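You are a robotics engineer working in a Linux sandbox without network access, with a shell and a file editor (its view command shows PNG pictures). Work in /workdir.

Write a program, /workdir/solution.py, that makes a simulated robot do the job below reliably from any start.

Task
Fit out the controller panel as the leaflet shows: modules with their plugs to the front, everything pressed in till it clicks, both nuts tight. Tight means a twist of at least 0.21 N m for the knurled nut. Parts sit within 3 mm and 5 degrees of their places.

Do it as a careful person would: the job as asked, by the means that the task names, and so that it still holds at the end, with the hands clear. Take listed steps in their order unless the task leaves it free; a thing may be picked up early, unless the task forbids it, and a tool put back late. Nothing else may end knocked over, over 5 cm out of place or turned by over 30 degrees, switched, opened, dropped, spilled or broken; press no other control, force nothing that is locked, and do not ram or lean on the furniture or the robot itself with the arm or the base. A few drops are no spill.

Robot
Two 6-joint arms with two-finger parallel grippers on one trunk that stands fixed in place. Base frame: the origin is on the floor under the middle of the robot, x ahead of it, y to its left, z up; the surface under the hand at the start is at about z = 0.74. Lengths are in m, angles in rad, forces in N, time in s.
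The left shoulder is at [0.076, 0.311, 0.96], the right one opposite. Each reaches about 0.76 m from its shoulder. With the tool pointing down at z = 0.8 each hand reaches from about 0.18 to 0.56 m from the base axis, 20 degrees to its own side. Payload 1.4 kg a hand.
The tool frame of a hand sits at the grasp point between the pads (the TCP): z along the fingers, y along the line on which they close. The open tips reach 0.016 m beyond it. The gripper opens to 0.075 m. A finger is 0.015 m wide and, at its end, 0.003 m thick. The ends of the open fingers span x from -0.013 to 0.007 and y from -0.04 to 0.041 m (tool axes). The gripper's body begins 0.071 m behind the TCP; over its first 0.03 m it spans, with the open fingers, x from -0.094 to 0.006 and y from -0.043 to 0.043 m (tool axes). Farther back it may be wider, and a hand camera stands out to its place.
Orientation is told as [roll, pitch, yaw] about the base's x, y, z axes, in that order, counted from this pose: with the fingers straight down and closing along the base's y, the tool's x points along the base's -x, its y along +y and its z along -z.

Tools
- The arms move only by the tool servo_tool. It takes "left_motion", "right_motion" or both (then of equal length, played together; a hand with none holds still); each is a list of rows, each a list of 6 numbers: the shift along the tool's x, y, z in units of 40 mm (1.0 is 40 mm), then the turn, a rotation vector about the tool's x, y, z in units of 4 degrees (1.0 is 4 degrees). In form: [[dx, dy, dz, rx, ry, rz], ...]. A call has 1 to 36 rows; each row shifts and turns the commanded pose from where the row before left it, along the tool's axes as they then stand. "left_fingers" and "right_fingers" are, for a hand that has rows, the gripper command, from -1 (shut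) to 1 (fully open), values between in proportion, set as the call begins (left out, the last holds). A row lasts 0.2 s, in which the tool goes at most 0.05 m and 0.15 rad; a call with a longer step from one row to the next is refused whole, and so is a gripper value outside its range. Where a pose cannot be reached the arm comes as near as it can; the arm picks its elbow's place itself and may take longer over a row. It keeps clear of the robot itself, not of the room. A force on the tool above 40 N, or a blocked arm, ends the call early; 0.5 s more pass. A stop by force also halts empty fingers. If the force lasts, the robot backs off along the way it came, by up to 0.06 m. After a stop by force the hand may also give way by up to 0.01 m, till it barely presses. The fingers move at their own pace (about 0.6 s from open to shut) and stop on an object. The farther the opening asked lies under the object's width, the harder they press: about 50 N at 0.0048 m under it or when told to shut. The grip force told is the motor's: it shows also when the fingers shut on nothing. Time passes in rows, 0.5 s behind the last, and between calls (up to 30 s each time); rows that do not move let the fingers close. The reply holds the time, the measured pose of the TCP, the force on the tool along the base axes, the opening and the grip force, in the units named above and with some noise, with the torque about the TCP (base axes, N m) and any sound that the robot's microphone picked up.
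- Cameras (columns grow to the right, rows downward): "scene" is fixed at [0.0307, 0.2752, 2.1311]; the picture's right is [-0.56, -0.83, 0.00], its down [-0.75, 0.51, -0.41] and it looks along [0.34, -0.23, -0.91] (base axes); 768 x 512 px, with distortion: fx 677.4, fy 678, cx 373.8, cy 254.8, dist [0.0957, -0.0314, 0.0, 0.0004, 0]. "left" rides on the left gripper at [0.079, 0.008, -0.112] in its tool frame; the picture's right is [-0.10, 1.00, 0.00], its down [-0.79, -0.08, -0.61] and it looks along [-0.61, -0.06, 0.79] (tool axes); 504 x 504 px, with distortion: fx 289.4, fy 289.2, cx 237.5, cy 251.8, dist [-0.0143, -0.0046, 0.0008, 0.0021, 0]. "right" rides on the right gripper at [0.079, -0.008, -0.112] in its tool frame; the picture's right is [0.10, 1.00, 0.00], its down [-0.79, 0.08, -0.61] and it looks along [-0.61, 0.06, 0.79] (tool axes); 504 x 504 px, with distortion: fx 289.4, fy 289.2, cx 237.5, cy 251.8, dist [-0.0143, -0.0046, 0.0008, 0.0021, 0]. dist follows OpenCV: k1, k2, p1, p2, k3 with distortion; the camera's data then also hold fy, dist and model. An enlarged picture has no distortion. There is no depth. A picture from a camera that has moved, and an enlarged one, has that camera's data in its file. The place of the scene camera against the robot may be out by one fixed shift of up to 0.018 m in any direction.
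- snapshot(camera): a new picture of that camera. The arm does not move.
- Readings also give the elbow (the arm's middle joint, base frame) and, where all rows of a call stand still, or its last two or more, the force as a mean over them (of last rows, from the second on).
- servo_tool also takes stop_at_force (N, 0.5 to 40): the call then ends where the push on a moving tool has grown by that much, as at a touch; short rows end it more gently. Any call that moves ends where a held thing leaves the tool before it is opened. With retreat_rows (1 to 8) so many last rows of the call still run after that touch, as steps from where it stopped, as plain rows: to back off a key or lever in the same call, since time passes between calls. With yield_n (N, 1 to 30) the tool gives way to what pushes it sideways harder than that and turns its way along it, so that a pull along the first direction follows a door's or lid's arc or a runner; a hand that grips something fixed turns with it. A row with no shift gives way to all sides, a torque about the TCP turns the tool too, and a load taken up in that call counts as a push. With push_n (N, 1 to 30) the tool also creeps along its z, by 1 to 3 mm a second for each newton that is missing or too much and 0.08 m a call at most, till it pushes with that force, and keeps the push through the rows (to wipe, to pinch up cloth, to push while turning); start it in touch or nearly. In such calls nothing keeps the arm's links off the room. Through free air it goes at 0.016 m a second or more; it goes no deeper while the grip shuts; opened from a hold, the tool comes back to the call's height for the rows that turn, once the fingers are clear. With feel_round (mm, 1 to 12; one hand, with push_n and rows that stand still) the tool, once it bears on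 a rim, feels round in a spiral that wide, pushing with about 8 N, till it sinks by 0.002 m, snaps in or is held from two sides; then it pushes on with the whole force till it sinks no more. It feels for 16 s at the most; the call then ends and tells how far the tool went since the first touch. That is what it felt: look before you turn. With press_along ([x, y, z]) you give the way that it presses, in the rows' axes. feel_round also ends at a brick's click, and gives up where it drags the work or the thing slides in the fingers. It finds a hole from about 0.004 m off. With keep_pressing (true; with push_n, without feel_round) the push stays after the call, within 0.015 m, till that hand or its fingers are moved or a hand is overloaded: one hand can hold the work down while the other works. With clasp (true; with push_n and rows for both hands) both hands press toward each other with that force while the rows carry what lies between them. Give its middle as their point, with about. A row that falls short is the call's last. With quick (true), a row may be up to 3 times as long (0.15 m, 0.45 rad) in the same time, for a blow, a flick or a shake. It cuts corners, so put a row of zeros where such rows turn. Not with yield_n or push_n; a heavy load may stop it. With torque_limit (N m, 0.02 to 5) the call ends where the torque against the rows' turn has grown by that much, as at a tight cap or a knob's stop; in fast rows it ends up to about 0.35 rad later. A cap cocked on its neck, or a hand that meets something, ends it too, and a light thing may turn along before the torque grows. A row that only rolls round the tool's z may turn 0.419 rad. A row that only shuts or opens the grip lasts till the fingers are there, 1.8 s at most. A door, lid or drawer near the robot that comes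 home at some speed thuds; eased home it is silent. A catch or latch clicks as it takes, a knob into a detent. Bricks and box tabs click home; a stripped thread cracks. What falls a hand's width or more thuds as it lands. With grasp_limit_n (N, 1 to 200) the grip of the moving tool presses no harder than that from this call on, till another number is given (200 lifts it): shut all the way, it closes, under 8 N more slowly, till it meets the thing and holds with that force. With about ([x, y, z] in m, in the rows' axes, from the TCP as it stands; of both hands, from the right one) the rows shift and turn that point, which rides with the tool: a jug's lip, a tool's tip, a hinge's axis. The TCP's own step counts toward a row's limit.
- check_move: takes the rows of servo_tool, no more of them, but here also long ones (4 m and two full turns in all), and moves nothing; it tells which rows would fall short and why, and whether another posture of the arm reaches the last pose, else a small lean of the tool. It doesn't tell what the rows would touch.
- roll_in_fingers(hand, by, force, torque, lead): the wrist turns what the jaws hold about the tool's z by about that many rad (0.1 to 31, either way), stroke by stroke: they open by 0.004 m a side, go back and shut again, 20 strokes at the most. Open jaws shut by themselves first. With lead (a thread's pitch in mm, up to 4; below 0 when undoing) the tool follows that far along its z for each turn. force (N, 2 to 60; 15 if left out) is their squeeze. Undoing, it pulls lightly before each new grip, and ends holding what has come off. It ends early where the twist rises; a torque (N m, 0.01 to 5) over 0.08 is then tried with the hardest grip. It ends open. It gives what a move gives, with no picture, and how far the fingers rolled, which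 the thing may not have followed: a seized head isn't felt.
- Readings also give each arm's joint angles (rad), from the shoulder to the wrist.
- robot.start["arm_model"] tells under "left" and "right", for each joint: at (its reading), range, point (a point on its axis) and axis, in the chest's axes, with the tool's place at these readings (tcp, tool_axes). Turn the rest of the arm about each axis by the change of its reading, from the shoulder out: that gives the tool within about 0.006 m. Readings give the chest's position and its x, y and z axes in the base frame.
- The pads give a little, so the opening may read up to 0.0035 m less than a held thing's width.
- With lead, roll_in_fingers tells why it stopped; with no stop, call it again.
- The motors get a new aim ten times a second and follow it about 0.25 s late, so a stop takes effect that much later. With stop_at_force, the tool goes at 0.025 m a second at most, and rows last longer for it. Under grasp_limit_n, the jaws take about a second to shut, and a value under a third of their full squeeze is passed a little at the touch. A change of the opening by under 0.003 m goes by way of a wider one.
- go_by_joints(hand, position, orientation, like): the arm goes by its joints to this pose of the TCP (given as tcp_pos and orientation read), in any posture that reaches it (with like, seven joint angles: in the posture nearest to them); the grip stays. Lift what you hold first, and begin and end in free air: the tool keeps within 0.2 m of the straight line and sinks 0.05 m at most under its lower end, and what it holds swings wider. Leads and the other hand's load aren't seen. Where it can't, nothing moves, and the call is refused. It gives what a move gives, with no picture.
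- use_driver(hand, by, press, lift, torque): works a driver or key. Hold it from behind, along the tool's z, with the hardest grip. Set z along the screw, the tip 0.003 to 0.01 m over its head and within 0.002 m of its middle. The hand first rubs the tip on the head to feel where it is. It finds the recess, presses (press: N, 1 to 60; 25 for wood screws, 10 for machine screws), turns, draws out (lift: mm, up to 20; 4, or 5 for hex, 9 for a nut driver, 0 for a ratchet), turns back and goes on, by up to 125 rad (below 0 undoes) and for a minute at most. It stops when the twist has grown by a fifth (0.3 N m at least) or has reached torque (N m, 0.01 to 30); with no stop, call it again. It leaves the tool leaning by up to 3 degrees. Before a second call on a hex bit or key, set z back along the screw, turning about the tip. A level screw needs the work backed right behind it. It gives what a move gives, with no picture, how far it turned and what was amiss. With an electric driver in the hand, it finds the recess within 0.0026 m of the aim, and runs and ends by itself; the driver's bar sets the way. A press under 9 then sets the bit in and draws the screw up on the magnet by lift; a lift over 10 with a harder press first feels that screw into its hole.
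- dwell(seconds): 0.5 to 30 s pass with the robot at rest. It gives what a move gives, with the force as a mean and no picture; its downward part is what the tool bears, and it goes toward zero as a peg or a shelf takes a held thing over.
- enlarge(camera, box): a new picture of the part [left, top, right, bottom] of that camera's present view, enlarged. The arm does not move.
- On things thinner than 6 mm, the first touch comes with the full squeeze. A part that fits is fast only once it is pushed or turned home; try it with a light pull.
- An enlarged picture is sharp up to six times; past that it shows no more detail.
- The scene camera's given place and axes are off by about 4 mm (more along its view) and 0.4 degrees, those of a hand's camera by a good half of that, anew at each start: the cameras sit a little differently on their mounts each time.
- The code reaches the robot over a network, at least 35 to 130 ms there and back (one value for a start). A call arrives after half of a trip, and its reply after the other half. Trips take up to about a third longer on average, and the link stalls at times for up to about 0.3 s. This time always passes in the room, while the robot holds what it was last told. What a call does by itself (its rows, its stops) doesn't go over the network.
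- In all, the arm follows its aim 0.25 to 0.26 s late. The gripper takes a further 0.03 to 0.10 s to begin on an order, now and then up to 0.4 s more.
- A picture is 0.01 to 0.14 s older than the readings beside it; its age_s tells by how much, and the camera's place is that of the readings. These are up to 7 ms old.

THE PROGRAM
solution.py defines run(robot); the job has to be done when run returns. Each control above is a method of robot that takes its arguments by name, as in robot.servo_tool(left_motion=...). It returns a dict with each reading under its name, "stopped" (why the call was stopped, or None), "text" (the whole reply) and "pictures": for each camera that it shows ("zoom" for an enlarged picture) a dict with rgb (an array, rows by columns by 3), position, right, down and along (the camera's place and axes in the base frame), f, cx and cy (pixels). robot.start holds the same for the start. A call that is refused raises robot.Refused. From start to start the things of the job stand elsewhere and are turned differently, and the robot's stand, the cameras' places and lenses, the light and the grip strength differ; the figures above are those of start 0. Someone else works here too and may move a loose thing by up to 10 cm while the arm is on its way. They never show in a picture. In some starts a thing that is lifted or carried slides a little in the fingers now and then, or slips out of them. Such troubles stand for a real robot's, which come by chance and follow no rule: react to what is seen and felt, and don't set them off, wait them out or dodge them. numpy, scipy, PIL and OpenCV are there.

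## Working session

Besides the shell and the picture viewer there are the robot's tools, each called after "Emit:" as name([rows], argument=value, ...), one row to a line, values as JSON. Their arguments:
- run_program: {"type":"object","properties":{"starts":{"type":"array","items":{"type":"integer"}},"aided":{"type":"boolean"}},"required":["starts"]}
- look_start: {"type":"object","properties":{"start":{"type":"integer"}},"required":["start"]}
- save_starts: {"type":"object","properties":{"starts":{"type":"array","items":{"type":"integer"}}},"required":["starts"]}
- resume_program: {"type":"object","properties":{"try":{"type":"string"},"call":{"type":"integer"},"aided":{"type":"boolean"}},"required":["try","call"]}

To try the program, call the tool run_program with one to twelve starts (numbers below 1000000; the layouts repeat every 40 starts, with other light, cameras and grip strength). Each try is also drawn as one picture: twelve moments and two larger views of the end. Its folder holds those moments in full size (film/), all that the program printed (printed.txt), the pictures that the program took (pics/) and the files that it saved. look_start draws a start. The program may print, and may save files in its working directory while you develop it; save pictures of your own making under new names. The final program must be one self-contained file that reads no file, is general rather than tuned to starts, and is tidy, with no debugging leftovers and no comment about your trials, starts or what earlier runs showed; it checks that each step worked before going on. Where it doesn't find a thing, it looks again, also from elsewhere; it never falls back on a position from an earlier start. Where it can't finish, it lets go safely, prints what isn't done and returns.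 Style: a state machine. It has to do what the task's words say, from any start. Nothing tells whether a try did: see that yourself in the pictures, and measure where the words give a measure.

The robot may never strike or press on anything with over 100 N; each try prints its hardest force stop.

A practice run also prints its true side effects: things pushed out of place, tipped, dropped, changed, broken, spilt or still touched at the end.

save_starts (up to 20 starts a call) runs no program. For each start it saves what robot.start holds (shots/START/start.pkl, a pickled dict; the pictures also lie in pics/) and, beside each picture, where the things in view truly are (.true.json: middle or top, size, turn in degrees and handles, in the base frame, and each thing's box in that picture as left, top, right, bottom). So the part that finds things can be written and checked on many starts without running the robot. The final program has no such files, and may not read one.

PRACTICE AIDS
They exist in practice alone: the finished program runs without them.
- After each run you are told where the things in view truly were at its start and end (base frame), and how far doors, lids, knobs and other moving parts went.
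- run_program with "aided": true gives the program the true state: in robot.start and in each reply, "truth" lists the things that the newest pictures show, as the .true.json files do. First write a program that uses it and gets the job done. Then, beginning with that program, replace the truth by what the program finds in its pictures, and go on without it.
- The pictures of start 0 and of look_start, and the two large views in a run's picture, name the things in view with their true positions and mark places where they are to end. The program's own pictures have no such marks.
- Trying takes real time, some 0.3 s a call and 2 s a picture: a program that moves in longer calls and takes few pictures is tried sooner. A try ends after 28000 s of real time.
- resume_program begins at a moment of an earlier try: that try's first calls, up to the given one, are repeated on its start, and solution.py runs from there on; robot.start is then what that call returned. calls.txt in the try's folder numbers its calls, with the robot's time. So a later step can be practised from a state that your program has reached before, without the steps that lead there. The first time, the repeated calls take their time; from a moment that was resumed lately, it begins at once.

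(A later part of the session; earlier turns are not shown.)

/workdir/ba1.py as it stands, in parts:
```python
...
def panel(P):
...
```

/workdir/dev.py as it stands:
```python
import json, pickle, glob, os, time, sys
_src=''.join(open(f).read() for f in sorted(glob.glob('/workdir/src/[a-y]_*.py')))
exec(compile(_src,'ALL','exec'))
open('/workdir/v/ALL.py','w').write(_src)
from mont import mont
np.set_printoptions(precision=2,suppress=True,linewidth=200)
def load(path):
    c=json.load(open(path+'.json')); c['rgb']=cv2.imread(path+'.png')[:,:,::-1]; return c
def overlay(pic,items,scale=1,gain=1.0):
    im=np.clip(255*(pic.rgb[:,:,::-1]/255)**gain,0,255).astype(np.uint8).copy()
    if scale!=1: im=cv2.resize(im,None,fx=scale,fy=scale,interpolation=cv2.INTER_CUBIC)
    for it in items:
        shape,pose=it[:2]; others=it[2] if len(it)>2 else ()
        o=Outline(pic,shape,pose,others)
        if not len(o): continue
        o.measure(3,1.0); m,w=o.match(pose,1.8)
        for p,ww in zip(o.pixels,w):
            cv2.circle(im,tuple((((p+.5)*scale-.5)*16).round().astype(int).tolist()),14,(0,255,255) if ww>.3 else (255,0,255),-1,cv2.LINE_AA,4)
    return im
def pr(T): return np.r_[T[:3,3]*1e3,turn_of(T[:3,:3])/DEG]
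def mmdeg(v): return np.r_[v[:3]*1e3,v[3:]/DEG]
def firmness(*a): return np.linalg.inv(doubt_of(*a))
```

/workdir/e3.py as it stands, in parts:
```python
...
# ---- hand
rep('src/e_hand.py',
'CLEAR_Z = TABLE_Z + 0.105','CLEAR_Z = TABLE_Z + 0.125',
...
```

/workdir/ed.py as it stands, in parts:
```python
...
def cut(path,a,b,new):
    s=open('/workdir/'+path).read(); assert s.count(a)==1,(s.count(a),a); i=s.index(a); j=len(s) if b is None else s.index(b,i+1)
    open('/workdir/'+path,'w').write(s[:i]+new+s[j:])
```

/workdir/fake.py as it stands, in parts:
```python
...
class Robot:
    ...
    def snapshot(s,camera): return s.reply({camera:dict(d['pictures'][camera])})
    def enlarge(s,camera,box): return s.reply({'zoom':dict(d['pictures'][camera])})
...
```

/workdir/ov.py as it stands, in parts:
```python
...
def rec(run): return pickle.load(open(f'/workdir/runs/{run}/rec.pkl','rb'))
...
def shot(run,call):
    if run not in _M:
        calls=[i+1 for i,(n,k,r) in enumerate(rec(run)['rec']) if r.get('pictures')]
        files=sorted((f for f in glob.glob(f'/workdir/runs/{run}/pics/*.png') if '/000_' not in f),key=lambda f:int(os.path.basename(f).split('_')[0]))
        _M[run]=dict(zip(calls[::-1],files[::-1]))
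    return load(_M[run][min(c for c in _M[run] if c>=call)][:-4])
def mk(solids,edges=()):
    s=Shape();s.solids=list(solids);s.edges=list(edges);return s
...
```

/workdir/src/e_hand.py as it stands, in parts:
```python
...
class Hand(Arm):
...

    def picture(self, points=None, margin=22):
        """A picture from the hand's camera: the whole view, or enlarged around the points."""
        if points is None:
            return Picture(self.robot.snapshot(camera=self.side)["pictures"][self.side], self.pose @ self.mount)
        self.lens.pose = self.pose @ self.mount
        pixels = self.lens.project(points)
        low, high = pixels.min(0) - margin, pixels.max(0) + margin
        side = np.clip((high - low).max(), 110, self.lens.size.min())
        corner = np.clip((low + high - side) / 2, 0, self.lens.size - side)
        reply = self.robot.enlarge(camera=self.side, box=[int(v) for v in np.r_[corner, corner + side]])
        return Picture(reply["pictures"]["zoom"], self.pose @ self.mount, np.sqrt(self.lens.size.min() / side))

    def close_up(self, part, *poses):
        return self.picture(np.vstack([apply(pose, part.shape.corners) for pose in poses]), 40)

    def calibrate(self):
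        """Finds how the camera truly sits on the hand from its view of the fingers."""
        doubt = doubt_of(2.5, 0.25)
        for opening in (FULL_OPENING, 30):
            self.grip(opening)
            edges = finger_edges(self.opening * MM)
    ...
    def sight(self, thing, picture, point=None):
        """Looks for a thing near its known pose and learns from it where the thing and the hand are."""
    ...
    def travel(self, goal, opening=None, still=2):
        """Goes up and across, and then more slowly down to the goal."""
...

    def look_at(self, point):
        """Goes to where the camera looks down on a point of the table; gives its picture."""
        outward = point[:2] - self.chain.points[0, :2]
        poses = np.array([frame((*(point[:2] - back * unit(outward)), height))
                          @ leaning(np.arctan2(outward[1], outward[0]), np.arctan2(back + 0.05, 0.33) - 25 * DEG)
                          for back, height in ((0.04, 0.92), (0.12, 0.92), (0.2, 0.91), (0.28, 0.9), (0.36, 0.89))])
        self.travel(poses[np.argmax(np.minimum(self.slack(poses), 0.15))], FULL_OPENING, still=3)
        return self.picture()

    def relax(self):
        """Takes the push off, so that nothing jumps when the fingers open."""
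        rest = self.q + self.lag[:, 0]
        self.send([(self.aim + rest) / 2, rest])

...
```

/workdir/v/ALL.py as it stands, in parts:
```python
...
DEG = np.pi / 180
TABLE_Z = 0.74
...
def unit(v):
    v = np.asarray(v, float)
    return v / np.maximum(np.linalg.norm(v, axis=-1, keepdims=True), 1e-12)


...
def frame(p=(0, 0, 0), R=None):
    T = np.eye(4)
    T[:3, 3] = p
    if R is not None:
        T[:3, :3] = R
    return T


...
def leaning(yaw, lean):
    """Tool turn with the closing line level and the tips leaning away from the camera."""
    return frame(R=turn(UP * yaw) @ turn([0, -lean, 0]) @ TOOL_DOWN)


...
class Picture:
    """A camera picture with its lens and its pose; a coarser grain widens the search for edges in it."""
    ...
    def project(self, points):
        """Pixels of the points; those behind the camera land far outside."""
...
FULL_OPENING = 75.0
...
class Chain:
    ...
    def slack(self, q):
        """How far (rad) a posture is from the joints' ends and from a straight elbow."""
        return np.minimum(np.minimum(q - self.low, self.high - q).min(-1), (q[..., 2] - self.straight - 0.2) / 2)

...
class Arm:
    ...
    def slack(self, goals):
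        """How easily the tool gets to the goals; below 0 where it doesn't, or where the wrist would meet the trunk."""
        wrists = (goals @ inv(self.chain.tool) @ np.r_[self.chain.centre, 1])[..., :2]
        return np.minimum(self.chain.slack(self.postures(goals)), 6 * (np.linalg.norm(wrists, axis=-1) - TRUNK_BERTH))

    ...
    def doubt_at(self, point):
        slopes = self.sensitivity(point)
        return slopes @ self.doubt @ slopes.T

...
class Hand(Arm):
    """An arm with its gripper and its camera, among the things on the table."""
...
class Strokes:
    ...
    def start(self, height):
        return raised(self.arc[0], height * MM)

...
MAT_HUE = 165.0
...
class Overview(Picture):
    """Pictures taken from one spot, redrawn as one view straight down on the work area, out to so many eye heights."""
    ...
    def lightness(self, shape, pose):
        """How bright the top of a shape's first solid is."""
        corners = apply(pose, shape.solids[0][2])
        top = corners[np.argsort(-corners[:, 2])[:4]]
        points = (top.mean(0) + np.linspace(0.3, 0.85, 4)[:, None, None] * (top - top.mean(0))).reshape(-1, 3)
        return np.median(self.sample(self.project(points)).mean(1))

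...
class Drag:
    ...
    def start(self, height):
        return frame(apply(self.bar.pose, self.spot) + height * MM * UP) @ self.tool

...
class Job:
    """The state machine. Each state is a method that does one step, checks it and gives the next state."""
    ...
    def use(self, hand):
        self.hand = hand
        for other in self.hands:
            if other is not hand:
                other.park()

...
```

```bash
cd /workdir && cat ts.py | head -30; python ts.py 027_start96 0 400 5000
```

```text
"""ts.py RUN_startN [from to]: compact story of a toss run"""
import sys,re
for run in sys.argv[1].split(','):
    a,b=(int(v) for v in sys.argv[2:4]) if len(sys.argv)>2 else (0,1e9); o=[f'## {run}']; last=None; cur=''
    for l in open(f'runs/{run}/log.txt'):
        m=re.match(r'\[(\d+) (\d+)s\] (.*)',l)
        if not m or not a<=int(m[1])<=b: continue
        c,x=m[1],re.sub(r'\s+',' ',m[3].strip()).replace('[ ','[').replace('.]',']').replace('. ',' ')
        if x.startswith('=='):
            st=x.split()[1]; cur=' '.join(x.split()[2:])
            t={'find':'F','tour':'','look_around':'LA','pick':'P','set_down':'SD','drag':'DR','approach':'a'}.get(st,'')
            if t: o.append(t+(c if t!='a' else ''))
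            if st=='tour': o.append('t')
        elif x.startswith('DROP'): o.append('\n DROP '+x.split()[1]+'@'+c+' t'+x.split()[-1])
        elif x.startswith('TOSS-OK'): o.append('OK')
        elif 'GIVING' in x: o.append('GIVEUP\n')
        elif x.startswith('TROUBLE') and 'slipped' not in x: o.append('!'+x[8:14])
        elif x.startswith('ATTI'): o.append('ATT')
        elif x.startswith('search') and cur and cur in x and 'up' in x and float(x.split()[3])>.5 and o[-1]!='t': o.append('{'+x.split()[3]+' '+x.split('up')[1].strip(' []')+'}')
        elif re.match(r'\w+ \w+ (left|right) lean \d+ from',x): o.append('('+('' if cur in x else x.split()[0]+':')+re.sub(r'.* (l|r)\w+ lean (\d+) from (\S+) to.*(seat|stand).*cost (\S+)',r'\1\2 \4 \5',x).replace('seat','S').replace('stand','st')+')')
        elif x.endswith('NONE'): o.append('NONE')
    s=' '.join(o); s=re.sub(r'((?: \S+){1,6}?)\1{2,}',r'\1 ...',re.sub(r'F\d+ (\{[^}]*\} )?t NONE',r'F \1NONE',s)); print(s[:int(sys.argv[4]) if len(sys.argv)>4 else 1500])
## 027_start96 t F63 t F107 t F149 t F192 t (l55 st 4.8) a LA206 F208 t F249 t F292 t F333 t F376 t
```

```bash
cd /workdir && python - <<'E'
import cv2, numpy as np, glob
ims=[]
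for s in (177,56,173,174,89,96):
    f=sorted(glob.glob(f'runs/027_start{s}/pics/*_scene.png'))[1]
    im=cv2.resize(cv2.imread(f),(690,460),interpolation=cv2.INTER_AREA); cv2.putText(im,str(s),(5,20),0,.7,(0,0,255),2); ims.append(im)
cv2.imwrite('v/a.png',np.vstack([np.hstack(ims[i:i+2]) for i in range(0,6,2)]))
E
```

```text
(no output)
```

View /workdir/v/a.png

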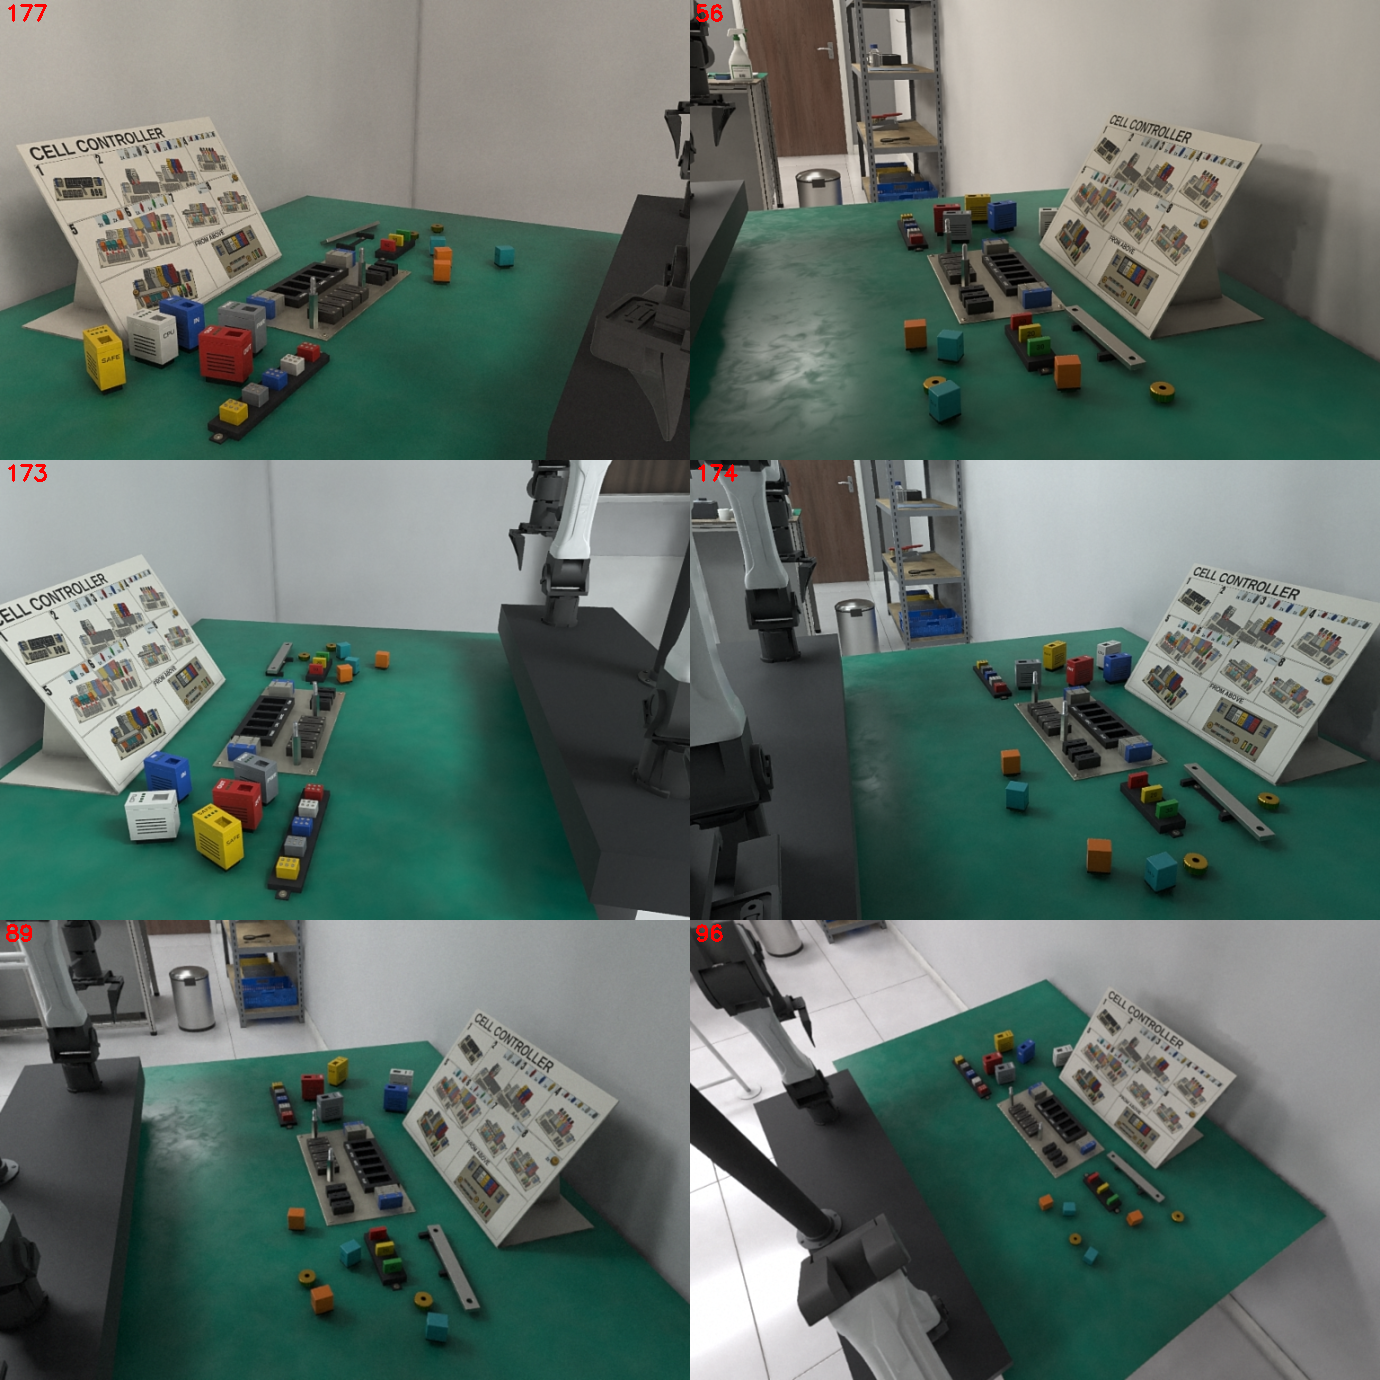

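```bash
cd /workdir && cat > t25.py <<'E'
"""lightness of grey / white parts against the mat in hand pictures"""
from ov import *
def mat_level(rgb):
    hue,vivid,value=np.moveaxis(cv2.cvtColor(rgb[::4,::4].copy(),cv2.COLOR_RGB2HSV),-1,0)
    mat=(vivid>.4)&(np.abs(hue-MAT_HUE)<22)&(value>20)
    return (np.median(value[mat]),mat.mean()) if mat.any() else (0,0)
out=collections.defaultdict(list)
for d in sorted(glob.glob('runs/023_*')+glob.glob('runs/018_*')):
    run=d[5:]; R=rec(run); seen=collections.Counter(); row=[]
    for i,L in enumerate(R['looks']):
        n=L['name']
        if n.split()[0] in ('grey','white') and L['score']>.7 and seen[n]<1 and L['pics'][0][2]==1:
            seen[n]+=1; c,T,g=L['pics'][0]; p=Picture(shot(run,c),T,g); S=mk(*L['shape'])
            l=Overview.lightness(p,S,L['pose']); m,sh=mat_level(p.rgb); out[n].append(l/m); row.append(f'{n[0]}{n.split()[1][0]} {l:.0f}/{m:.0f}')
    print(run,*row,sep='  ')
for n,v in out.items(): print(n,np.sort(v).round(2))
E
python t25.py
```

```text
018_start0  gm 108/95  wm 140/117  gp 117/111  wp 138/102
018_start1  gm 87/69  wm 147/84  gp 87/82  wp 119/73
018_start11  gm 88/72  wm 147/85  gp 91/85  wp 146/84
018_start12  gm 92/80  wm 143/86  gp 152/86
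018_start13  gm 95/76  wm 187/109  gp 105/98  wp 159/97
018_start14  gm 100/89  wm 155/109  gp 101/97  wp 147/96
018_start16  gm 104/88  wm 159/111  gp 89/111  wp 154/95
018_start4  gm 98/65  wm 160/93  gp 88/80  wp 136/88
018_start5  gm 101/75  wm 155/86  gp 102/101  wp 151/93
018_start7  gm 88/71  wm 142/102  gp 91/85  wp 142/93
018_start8  gm 93/68  wm 128/85  gp 89/82  wp 129/75
018_start9  gm 90/73  wm 137/101  gp 109/98  wp 154/90
023_start121  gm 87/74  wm 172/102  gp 94/91  wp 155/92
023_start122  gm 84/65  wm 132/77  gp 89/87  wp 135/86
023_start123  gm 96/74  wm 142/94  gp 97/88  wp 143/89
023_start125
023_start126  gm 109/83  wm 160/104  gp 107/99  wp 150/99
023_start128  gm 115/84  wm 181/106  gp 104/99  wp 162/97
023_start130  gm 103/86  wm 167/99  gp 106/100  wp 139/99
023_start132  gm 90/73  wm 166/96  gp 88/88  wp 131/84
023_start135  gm 116/87  wm 171/91  gp 119/117  wp 158/109
023_start137  gm 118/86  wm 174/87  gp 113/106  wp 151/98
023_start138  gm 120/88  wm 199/115  gp 134/121  wp 171/115
023_start139  gm 102/79  wm 155/94  gp 111/106  wp 149/86
grey module [1.12 1.13 1.16 1.18 1.19 1.2  1.23 1.23 1.24 1.24 1.25 1.27 1.29 1.29 1.3  1.32 1.33 1.35 1.36 1.37 1.37 1.37 1.51]
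white module [1.2  1.36 1.4  1.42 1.43 1.51 1.51 1.53 1.65 1.67 1.69 1.69 1.7  1.71 1.72 1.72 1.73 1.73 1.73 1.75 1.8  1.88 2.  ]
grey plug [0.8  1.   1.01 1.01 1.03 1.03 1.04 1.05 1.05 1.05 1.06 1.06 1.07 1.07 1.07 1.07 1.08 1.09 1.1  1.11 1.11 1.11 1.77]
white plug [1.35 1.4  1.45 1.49 1.52 1.53 1.53 1.54 1.55 1.56 1.58 1.61 1.62 1.63 1.63 1.64 1.67 1.69 1.71 1.72 1.74 1.74]
```

```bash
cd /workdir && cat > t26.py <<'E'
from ov import *
st=pickle.load(open('shots/0/start.pkl','rb'))
class Rb: start=st
h=Hand(Rb,'left',[])
for tgt in [(.42,.3),(.55,.3),(.65,.3),(.72,.3),(.78,.3),(.7,.05)]:
    P=np.r_[tgt,.77]; out=P[:2]-h.chain.points[0,:2]; yaw=np.arctan2(out[1],out[0]); row=[]
    for dist in (.25,.3,.35,.4,.45):
        for a in range(0,70,2):   # sight angle from vertical
            d=np.r_[np.sin(a*DEG)*unit(out),-np.cos(a*DEG)]; R=leaning(yaw,(a-15)*DEG)
            T=frame(P-dist*d-R[:3,:3]@h.mount[:3,3])@R
            if h.slack(T)>.12: row.append(f'd{dist}: {a} tcp z {T[2,3]:.2f}'); break
    print(tgt,row)
E
python t26.py
```

```text
(0.42, 0.3) ['d0.25: 8 tcp z 0.90', 'd0.3: 14 tcp z 0.95', 'd0.35: 18 tcp z 1.00', 'd0.4: 24 tcp z 1.04', 'd0.45: 32 tcp z 1.07']
(0.55, 0.3) ['d0.25: 26 tcp z 0.90', 'd0.3: 26 tcp z 0.95', 'd0.35: 28 tcp z 0.99', 'd0.4: 30 tcp z 1.03', 'd0.45: 34 tcp z 1.06']
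(0.65, 0.3) ['d0.25: 40 tcp z 0.89', 'd0.3: 38 tcp z 0.93', 'd0.35: 36 tcp z 0.98', 'd0.4: 36 tcp z 1.02', 'd0.45: 38 tcp z 1.05']
(0.72, 0.3) ['d0.25: 50 tcp z 0.88', 'd0.3: 46 tcp z 0.92', 'd0.35: 44 tcp z 0.96', 'd0.4: 44 tcp z 1.00', 'd0.45: 42 tcp z 1.04']
(0.78, 0.3) ['d0.25: 60 tcp z 0.87', 'd0.3: 54 tcp z 0.91', 'd0.35: 52 tcp z 0.94', 'd0.4: 48 tcp z 0.99', 'd0.45: 48 tcp z 1.02']
(0.7, 0.05) ['d0.25: 54 tcp z 0.88', 'd0.3: 50 tcp z 0.92', 'd0.35: 48 tcp z 0.95', 'd0.4: 46 tcp z 0.99', 'd0.45: 44 tcp z 1.03']
```

```bash
cd /workdir && cp -r src src_027 && python - <<'E'
from ed import *
cut('src/e_hand.py','''    def picture(self, points=None, margin=22):''','''    def close_up(self''','''    def picture(self, points=None, margin=22):
        """A picture from the hand's camera: the whole view, or enlarged around the points."""
        if points is None:
            return Picture(self.robot.snapshot(camera=self.side)["pictures"][self.side], self.pose @ self.mount)
        self.lens.pose = self.pose @ self.mount
        pixels = self.lens.project(points)
        low, high = pixels.min(0) - margin, pixels.max(0) + margin
        side = np.clip((high - low).max(), 110, self.lens.size.min())
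        return self.enlarged(np.clip((low + high - side) / 2, 0, self.lens.size - side), side)

    def enlarged(self, corner, side):
        reply = self.robot.enlarge(camera=self.side, box=[int(v) for v in np.r_[corner, corner + side]])
        return Picture(reply["pictures"]["zoom"], self.pose @ self.mount, np.sqrt(self.lens.size.min() / side))

    def sharp_pictures(self):
        """Enlarged pictures of the half of the view that the gripper leaves free."""
        side = 0.52 * self.lens.size[0]
        return [self.enlarged(np.array([left, 0]), side) for left in (0, self.lens.size[0] - side)]

''')
cut('src/e_hand.py','''    def look_at(self, point):''','''    def relax(self):''','''    def look_at(self, point):
        """Goes to where the camera looks down on a point of the table as steeply as it can; gives its picture."""
        outward = unit(point - self.chain.points[0, :2])
        poses = []
        for slant in np.arange(14, 61, 2) * DEG:
            tool = leaning(np.arctan2(outward[1], outward[0]), slant - 15 * DEG)
            eye = np.r_[point, TABLE_Z + 0.03] + 0.36 * np.r_[-np.sin(slant) * outward, np.cos(slant)]
            poses.append(frame(eye - tool[:3, :3] @ self.mount[:3, 3]) @ tool)
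        self.travel(poses[np.argmax(np.minimum(self.slack(np.array(poses)), 0.15))], FULL_OPENING, still=3)
        return self.picture()

''')
E
cat > collect.py <<'E'

# ---- collect the hand survey's pictures and stop
def _collect(self):
    views = []
    for hand in self.hands[::-1]:
        self.use(hand)
        for x, y in ((0.42, 0.25), (0.57, 0.3), (0.72, 0.3), (0.64, 0.3)):
            picture = hand.look_at(np.array([x, y * hand.way])); before = picture.pose
            ok = hand.sight(self.panel, picture)
            tiles = hand.sharp_pictures()
            views.append(dict(side=hand.side, spot=(x, y), ok=ok, before=before, pose=hand.pose @ hand.mount, tool=hand.pose, doubt=hand.doubt_at(np.array([x, y * hand.way, .75])), calls=[p.call for p in [picture] + tiles]))
    _pickle.dump(dict(views=views, panel=self.panel.pose, fix=self.scene_fix), open('views.pkl', 'wb'))
    raise SystemExit
_collect.__name__ = 'tour'; Job.tour = _collect
E
cat > plan.py <<'E'
_PLAN = {}; _TOSS = set(); _DROPS = set(); _SEED = 0
E
python build.py starts.py plan.py devtail.py collect.py && timeout 550 python fake.py 2>&1 | tail -5; sed -n 1,30p fake.py | head -20
```

```text
2923 lines
dev time limit
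[52 54s]    fit#13 panel 1.00/100 d [0. 0. 0. 0. 0. 0.] prior [5.3 5.9 3.6 0.5 0.5 0.7] post [1.7 1.9 1.1 0.2 0.2 0.2] 0.0s
[56 57s]    fit#14 panel 1.00/100 d [0. 0. 0. 0. 0. 0.] prior [3.2 3.7 2.4 0.4 0.4 0.4] post [1.  1.2 0.8 0.1 0.1 0.1] 0.0s
[60 59s]    fit#15 panel 1.00/100 d [0. 0. 0. 0. 0. 0.] prior [3.2 2.3 2.4 0.3 0.4 0.3] post [1.  0.7 0.8 0.1 0.1 0.1] 0.0s

"""A crude stand-in robot (no physics, start pictures only) to catch programming errors before a real try."""
import pickle,json,sys,os,numpy as np,copy
os.makedirs('/tmp/fake',exist_ok=True)
d=pickle.load(open('/workdir/shots/0/start.pkl','rb'));d['truth']=json.load(open('/workdir/shots/0/pics/000_scene.true.json'))['things']
g={};exec(compile(open('/workdir/solution.py').read().replace("open('log.txt'","open('/tmp/fake/log.txt'"),'solution.py','exec'),g);os.chdir('/tmp/fake')
from scipy.spatial.transform import Rotation as Rot
class Robot:
    class Refused(Exception): pass
    def __init__(s):
        s.start=d;s.r={k:v for k,v in d.items()};s.A={h:g['Arm'](s,h) for h in ('left','right')};s.T={h:a.chain.pose(a.q) for h,a in s.A.items()}
    def reply(s,p={}):
        s.r['left_finger_force']=s.r['right_finger_force']=50;s.r['pictures']=p;s.r['text']='';return dict(s.r)
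    def servo_tool(s,**k):
        for h,a in s.A.items():
            rows=k.get(h+'_motion',[]);assert len(rows)<=36
            for r in rows:
                r=np.array(r);assert np.linalg.norm(r[:3])*.04<=.05 and np.linalg.norm(r[3:])*4*np.pi/180<=.15
                s.T[h]=s.T[h]@g['frame'](r[:3]*.04,g['turn'](r[3:]*4*np.pi/180));s.r['t']+=.2
            a.q=a.chain.inverse(s.T[h])
            if rows and a.chain.slack(a.q)<-.1: print('unreachable',h,a.chain.slack(a.q))
```

```bash
cd /workdir && ls && wc -l src/*.py && cat collect.py && python fake.py 2>&1 | tail -8
```

```text
an10.py
an11.py
an12.py
an13.py
an14.py
an15.py
an16.py
an17.py
an18.py
an19.py
an2.py
an20.py
an21.py
an22.py
an23.py
an24.py
an25.py
an26.py
an3.py
an4.py
an5.py
an6.py
an7.py
an8.py
an9.py
ana1.py
at1.py
at2.py
at3.py
at4.py
at5.py
at6.py
ba0.py
ba1.py
ba2.py
ba3.py
bal.py
build.py
collect.py
d1.py
dev.py
devtail.py
e1.py
e2.py
e3.py
e4.py
ed.py
fake.py
feas.py
fing0.py
fing1.py
kin.py
lg.sh
lib0.py
lib1.py
mont.py
nv.py
ov.py
p1.py
pics
plan.py
plan_f.py
plan_keep.py
plan_toss.py
plot.py
pm0.py
pm1.py
pm2.py
pm3.py
pw.py
q1.py
q10.py
q11.py
q12.py
q13.py
q2.py
q3.py
q4.py
q5.py
q6.py
q7.py
q8.py
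q9.py
raw.py
runs
sd0.py
sd1.py
sd2.py
seq.py
shots
show.sh
sid.py
sid2.py
solution.py
src
src_011
src_013
src_014
src_016
src_017
src_018
src_019
src_020
src_021
src_022
src_027
start0
starts.py
sv.py
sv2.py
t1.py
t10.py
t11.py
t12.py
t13.py
t14.py
t15.py
t16.py
t17.py
t18.py
t19.py
t2.py
t20.py
t21.py
t22.py
t23.py
t24.py
t25.py
t26.py
t3.py
t4.py
t5.py
t6.py
t7.py
t8.py
t9.py
tb.py
tp.py
ts.py
v
x1.py
x2.py
x3.py
xcommon.py
   125 src/a_geo.py
   365 src/b_vis.py
   262 src/c_parts.py
   288 src/d_arm.py
   351 src/e_hand.py
   215 src/f_find.py
   379 src/g_plan.py
   729 src/h_job.py
  2714 total

# ---- collect the hand survey's pictures and stop
def _collect(self):
    views = []
    for hand in self.hands[::-1]:
        self.use(hand)
        for x, y in ((0.42, 0.25), (0.57, 0.3), (0.72, 0.3), (0.64, 0.3)):
            picture = hand.look_at(np.array([x, y * hand.way])); before = picture.pose
            ok = hand.sight(self.panel, picture)
            tiles = hand.sharp_pictures()
            views.append(dict(side=hand.side, spot=(x, y), ok=ok, before=before, pose=hand.pose @ hand.mount, tool=hand.pose, doubt=hand.doubt_at(np.array([x, y * hand.way, .75])), calls=[p.call for p in [picture] + tiles]))
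    _pickle.dump(dict(views=views, panel=self.panel.pose, fix=self.scene_fix), open('views.pkl', 'wb'))
    raise SystemExit
_collect.__name__ = 'tour'; Job.tour = _collect
dev time limit
[52 54s]    fit#13 panel 1.00/100 d [0. 0. 0. 0. 0. 0.] prior [5.3 5.9 3.6 0.5 0.5 0.7] post [1.7 1.9 1.1 0.2 0.2 0.2] 0.0s
[56 57s]    fit#14 panel 1.00/100 d [0. 0. 0. 0. 0. 0.] prior [3.2 3.7 2.4 0.4 0.4 0.4] post [1.  1.2 0.8 0.1 0.1 0.1] 0.0s
[60 59s]    fit#15 panel 1.00/100 d [0. 0. 0. 0. 0. 0.] prior [3.2 2.3 2.4 0.3 0.4 0.3] post [1.  0.7 0.8 0.1 0.1 0.1] 0.0s
```

```bash
cd /workdir && cat src/f_find.py
```

```text
# ---------------------------------------------------------------- searching the table

WORK_AREA = np.array([[0.17, -0.62], [0.92, 0.62]])
MAT_HUE = 165.0
HUES = {"red": (1, 15), "orange": (26, 10), "yellow": (49, 14), "green": (128, 20), "teal": (186, 11),
        "blue": (221, 20), "mat": (MAT_HUE, 12)}
TINTS = ["dark", "pale", *HUES]


def tints(rgb, mat_hue=MAT_HUE, mat_level=110.0):
    """How much each pixel looks like each tint, judged against the mat's hue and brightness."""
    hue, vivid, value = np.moveaxis(cv2.cvtColor(np.asarray(rgb, np.float32), cv2.COLOR_RGB2HSV), -1, 0)
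    hue = hue - (mat_hue - MAT_HUE) * ramp(np.abs(hue - mat_hue), 60, 30)
    level = value / mat_level
    vivid = ramp(vivid, 0.3, 0.45) * ramp(level, 0.15, 0.3)
    maps = [(1 - vivid) * ramp(level, 0.95, 0.65), (1 - vivid) * ramp(level, 0.5, 0.75)]
    maps += [vivid / (1 + (wrapped(hue - middle, 360) / width) ** 6) for middle, width in HUES.values()]
    return np.array(maps, np.float32)


@functools.lru_cache(maxsize=None)
def tint_of(colour):
    return int(tints([[colour]]).argmax())


class Overview(Picture):
    """Pictures taken from one spot, redrawn as one view straight down on the work area, out to so many eye heights."""

    def __init__(self, pictures, radius=1.3, pixel=0.8 * MM):
        eye = pictures[0].eye
        columns, rows = ((WORK_AREA[1] - WORK_AREA[0]) / pixel).astype(int)[::-1]
        cy, cx = (WORK_AREA[1] - eye[:2]) / pixel
        super().__init__({"rgb": np.zeros((rows, columns, 3)), "position": eye, "right": (0, -1, 0), "down": (-1, 0, 0),
                          "along": (0, 0, -1), "f": (eye[2] - TABLE_Z) / pixel, "cx": cx, "cy": cy})
        self.cell = 2 * pixel
        grid = np.mgrid[:rows, :columns].transpose(1, 2, 0)
        points = np.dstack([WORK_AREA[1] - grid * pixel, np.full((rows, columns), TABLE_Z)]).astype(np.float32)
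        steep = np.linalg.norm(points[..., :2] - eye[:2], axis=-1) < radius * (eye[2] - TABLE_Z)
        shown = np.zeros((rows, columns), bool)
        for picture in pictures:
            pixels = picture.project(points)
            inside = picture.inside(pixels, 1) & steep
            colours = picture.sample(pixels[inside])
            both = shown[inside]
            self.rgb[inside] = colours * (self.rgb[inside][both].mean() / colours[both].mean() if both.any() else 1)
            shown |= inside
        small = cv2.resize(self.rgb, (columns // 2, rows // 2), interpolation=cv2.INTER_AREA)
        hue, vivid, value = np.moveaxis(cv2.cvtColor(small, cv2.COLOR_RGB2HSV), -1, 0)
        mat = (vivid > 0.4) & (np.abs(hue - MAT_HUE) < 22) & (value > 20)
        if not mat.any():
            mat = value > 0
        near = cv2.GaussianBlur(np.dstack([value * mat, mat]).astype(np.float32), (0, 0), 30)
        level = (near[..., 0] + 0.02 * np.median(value[mat])) / (near[..., 1] + 0.02)
        self.tints = tints(small, np.median(hue[mat]), level) * shown[:rows // 2 * 2:2, :columns // 2 * 2:2]

    def lightness(self, shape, pose):
        """How bright the top of a shape's first solid is."""
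        corners = apply(pose, shape.solids[0][2])
        top = corners[np.argsort(-corners[:, 2])[:4]]
        points = (top.mean(0) + np.linspace(0.3, 0.85, 4)[:, None, None] * (top - top.mean(0))).reshape(-1, 3)
        return np.median(self.sample(self.project(points)).mean(1))

    def cells(self, points):
        """Where the points lie in the maps of the tints."""
        return self.project(points) / 2 - 0.25

    def point_at(self, cell, height):
        ray = self.rays(2 * np.asarray(cell, float) + 0.5)[0]
        return self.eye + ray * (TABLE_Z + height - self.eye[2]) / ray[2]

    def draw(self, bodies, corner=(0, 0), size=None):
        """The tint that the shapes would show in each cell, or -1."""
        drawing = np.full(self.tints.shape[1:] if size is None else size[::-1], -1, np.int8)
        solids = [(apply(pose, solid[2]), paint) for shape, pose in bodies
                  for solid, paint in zip(shape.solids, shape.paints) if paint is not None]
        for points, paint in sorted(solids, key=lambda solid: solid[0][:, 2].max()):
            hull = cv2.convexHull(np.round((self.cells(points).clip(-2000, 2000) - corner) * 8).astype(np.int32))
            cv2.fillConvexPoly(drawing, hull, tint_of(paint), cv2.LINE_8, 3)
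        return drawing


def resting_poses(thing, upset):
    """The ways in which a thing can lie on the table, as poses around the spot under its first solid.
    One that was upset may also stand on its head, and a nut on its rim."""
    attitudes = [((0, 0, 0), thing.kind.period if thing.loose else 2 * np.pi)]
    if thing.loose and thing.kind is BAR:
        attitudes += [((31 * DEG, 0, 0), 2 * np.pi), ((np.pi / 2, 0, 0), np.pi)]
    elif thing.loose and thing.kind is NUT:
        attitudes += [((0, -np.pi / 2, 0), 2 * np.pi), ((np.pi, 0, 0), 0)] * upset
    elif thing.loose:
        attitudes += [((np.pi / 2, 0, 0), 2 * np.pi), ((0, np.pi / 2, 0), 2 * np.pi)] + [((np.pi, 0, 0), np.pi)] * upset
    step = min(20 * DEG, 14 * MM / np.linalg.norm(thing.shape.corners[:, :2], axis=1).max())
    poses = []
    for rotvec, period in attitudes:
        middle = turn(rotvec) @ thing.shape.solids[0][2].mean(0)
        lying = frame(-np.r_[middle[:2], (thing.shape.corners @ turn(rotvec).T)[:, 2].min()], turn(rotvec))
        poses += [yawed(yaw) @ lying for yaw in np.linspace(0, period, max(1, round(period / step)), endpoint=False)]
    return poses


def likely_poses(view, thing, known, upset):
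    """Blob by blob, the poses at which the thing would best explain the colours that no known thing explains.
    Pale sheets of paper, and what is drawn on them, count for less."""
    shape = thing.shape
    own = [tint_of(paint) for paint in shape.paints if paint is not None]
    explained = view.draw([(other.shape, other.pose) for other in known])
    pale = TINTS.index("pale")
    free = {tint: view.tints[tint] * (1 - cv2.dilate((explained == tint).astype(np.uint8), np.ones((3, 3))))
            for tint in [*own, pale]}
    sheets = cv2.morphologyEx(np.uint8(ndimage.binary_fill_holes(free[pale] > 0.4)), cv2.MORPH_OPEN, np.ones((40, 40)))
    sheets = np.float32(cv2.dilate(sheets, np.ones((7, 7)))) * thing.loose
    free = {tint: free[tint] * (1 - sheets * (1 if tint == pale else 0.4 * upset)) for tint in own}
    width = np.median(np.ptp(shape.solids[0][2], axis=0)) / view.cell
    main = next(iter(free.values()))
    blobs = cv2.GaussianBlur(main, (0, 0), 0.3 * width) - cv2.GaussianBlur(main, (0, 0), 0.8 * width)
    peaks = np.argwhere((blobs == ndimage.maximum_filter(blobs, int(width))) & (blobs > 0.06))
    border = int(4 * np.ptp(shape.corners, axis=0).max() / view.cell) + 20
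    free = {tint: np.pad(values, border) for tint, values in free.items()}
    for peak in sorted(peaks, key=lambda peak: -blobs[tuple(peak)])[:16]:
        found = []
        for resting in resting_poses(thing, upset):
            height = apply(resting, shape.solids[0][2])[:, 2].mean()
            spot = view.point_at(peak[::-1], height)
            pose = frame((*spot[:2], TABLE_Z)) @ resting
            cells = view.cells(apply(pose, shape.corners))
            corner, size = cells.min(0).astype(int) - 4, np.ptp(cells, axis=0).astype(int) + 10
            leeway = size.max() // 2 - 4
            if size.max() + leeway > border:
                continue
            (left, top), (right, bottom) = corner - leeway + border, corner + size + leeway + border
            stamp = view.draw([(shape, pose)], corner, size)
            ring = cv2.dilate((stamp >= 0).astype(np.uint8), np.ones((7, 7))) > (stamp >= 0)
            score = sum(cv2.matchTemplate(values[top:bottom, left:right],
                                          np.float32((stamp == tint) / (stamp >= 0).sum() - 0.8 * ring / ring.sum()),
                                          cv2.TM_CCORR) for tint, values in free.items())
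            _, fill, _, slide = cv2.minMaxLoc(score)
            found.append((fill, frame(view.point_at(peak[::-1] + slide - leeway, height) - spot) @ pose))
        yield [entry for entry in sorted(found, key=lambda entry: -entry[0])[:12 if upset else 4] if entry[0] > 0.25]


def bar_support(pose, rests):
    """The bar lies on the table, flat or on edge, or on both blocks of its rest or on one, or it leans on them."""
    axes, tilt = yawed(yaw_of(pose))[:3, :3], tilt_of(pose)
    line = apply(pose, np.outer(np.linspace(-88, 88, 60), (MM, 0, 0)))
    near = not rests
    for rest in rests:
        line = apply(inv(rest.pose), line)
        borne = np.array([rest.shape.top_under(point) > 5 * MM for point in line])
        if borne[:28].any() and borne[32:].any() and tilt < 0.1:
            return 10 * MM, doubt_of((10, 8, 1), (3, 1, 6), axes), 1.0
        near = (np.abs(line[:, :2]) < (35 * MM, 60 * MM)).all(1).any()
    if 0.1 < tilt < 1.2:
        return 0.0, doubt_of((10, 8, 1), (2, 1, 6), axes), 1.0 if near else 0.8
    if tilt < 0.1 and near:
        return 5 * MM, doubt_of((10, 8, 5), (2, 3, 6), axes), 1.0
    return 0.0, doubt_of((10, 8, 0.5), (1, 0.5, 6), axes), 1.0


def support(thing, pose, known):
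    """How far a resting pose has to be lifted onto what lies under it, the doubt about it then, and its odds."""
    if not thing.loose:
        return 0.0, doubt_of((8, 8, 0.3), (0.2, 0.2, 6)), 1.0
    if thing.kind is BAR:
        return bar_support(pose, [other for other in known if other.name == "rest"])
    middle = apply(pose, thing.shape.corners.mean(0))
    for other in known:
        top = other.shape.top_under(apply(inv(other.pose), middle))
        if not other.loose and top > 0:
            own_rack = other.name == f"{thing.kind.name} rack"
            if own_rack and tilt_of(pose) < 0.1:
                return top - thing.kind.foot * MM, doubt_of((8, 8, 0.5), (0.7, 0.7, 8)), 1.0
            return top, doubt_of((8, 8, 5), (12, 12, 12)), 0.7 if own_rack else 0.87
    return 0.0, doubt_of((8, 8, 0.5), (0.7, 0.7, 12)), 1.0


def tipped_poses(view, thing, pose):
    """A pose tipped in all directions, as of a part that leans on something and shows in the same spot."""
    middle = apply(pose, thing.shape.solids[0][2].mean(0))
    ray = view.eye - middle
    for heading, angle in itertools.product(range(0, 360, 45), (17, 36)):
        tipped = nudged(pose, np.r_[0, 0, 0, turned_about(UP, heading * DEG, np.array([angle * DEG, 0, 0]))], middle)
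        yield frame(ray / ray[2] * (TABLE_Z + 2 * MM - apply(tipped, thing.shape.corners)[:, 2].min())) @ tipped


def search(view, thing, known, upset=False):
    """Looks for a thing all over a view; gives the best fit, with its score lowered where colours don't fit.
    One that may have been upset is tried in rarer poses too, unless a usual one fits well."""
    def attempt(pose, doubt, odds, reaches=(7, 4, 3)):
        fit = fit_pose([view], thing.shape, pose, doubt, others, reaches)
        fit.score *= odds
        fits.append((fit, odds))
        fits.sort(key=lambda entry: -entry[0].score)

    def attempt_resting(rare):
        for poses in likely_poses(view, thing, known, rare):
            for fill, pose in poses:
                height, doubt, odds = support(thing, pose, known)
                ray = view.eye - pose[:3, 3]
                odds *= min(1.0, 0.4 + fill) * (0.8 + 0.2 * fill) * (0.92 if rare else 1)
                attempt(frame(ray * height / ray[2]) @ pose, doubt, odds)
            if fits[0][0].score > 0.85:
                break

    others = [(other.shape, other.pose, -0.5 * MM) for other in known]
    fits = [(Fit(None), 0)]
    attempt_resting(False)
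    if upset and fits[0][0].score < 0.7:
        attempt_resting(True)
    if upset and fits[0][0].score < 0.7 and thing.kind is not BAR:
        for fit, odds in fits[:6]:
            for pose in tipped_poses(view, thing, fit.pose) if fit.score > 0.25 else ():
                attempt(pose, doubt_of((8, 8, 5), 12), 0.85 * odds, (14, 9, 5, 3))
    return fits[0][0]
```

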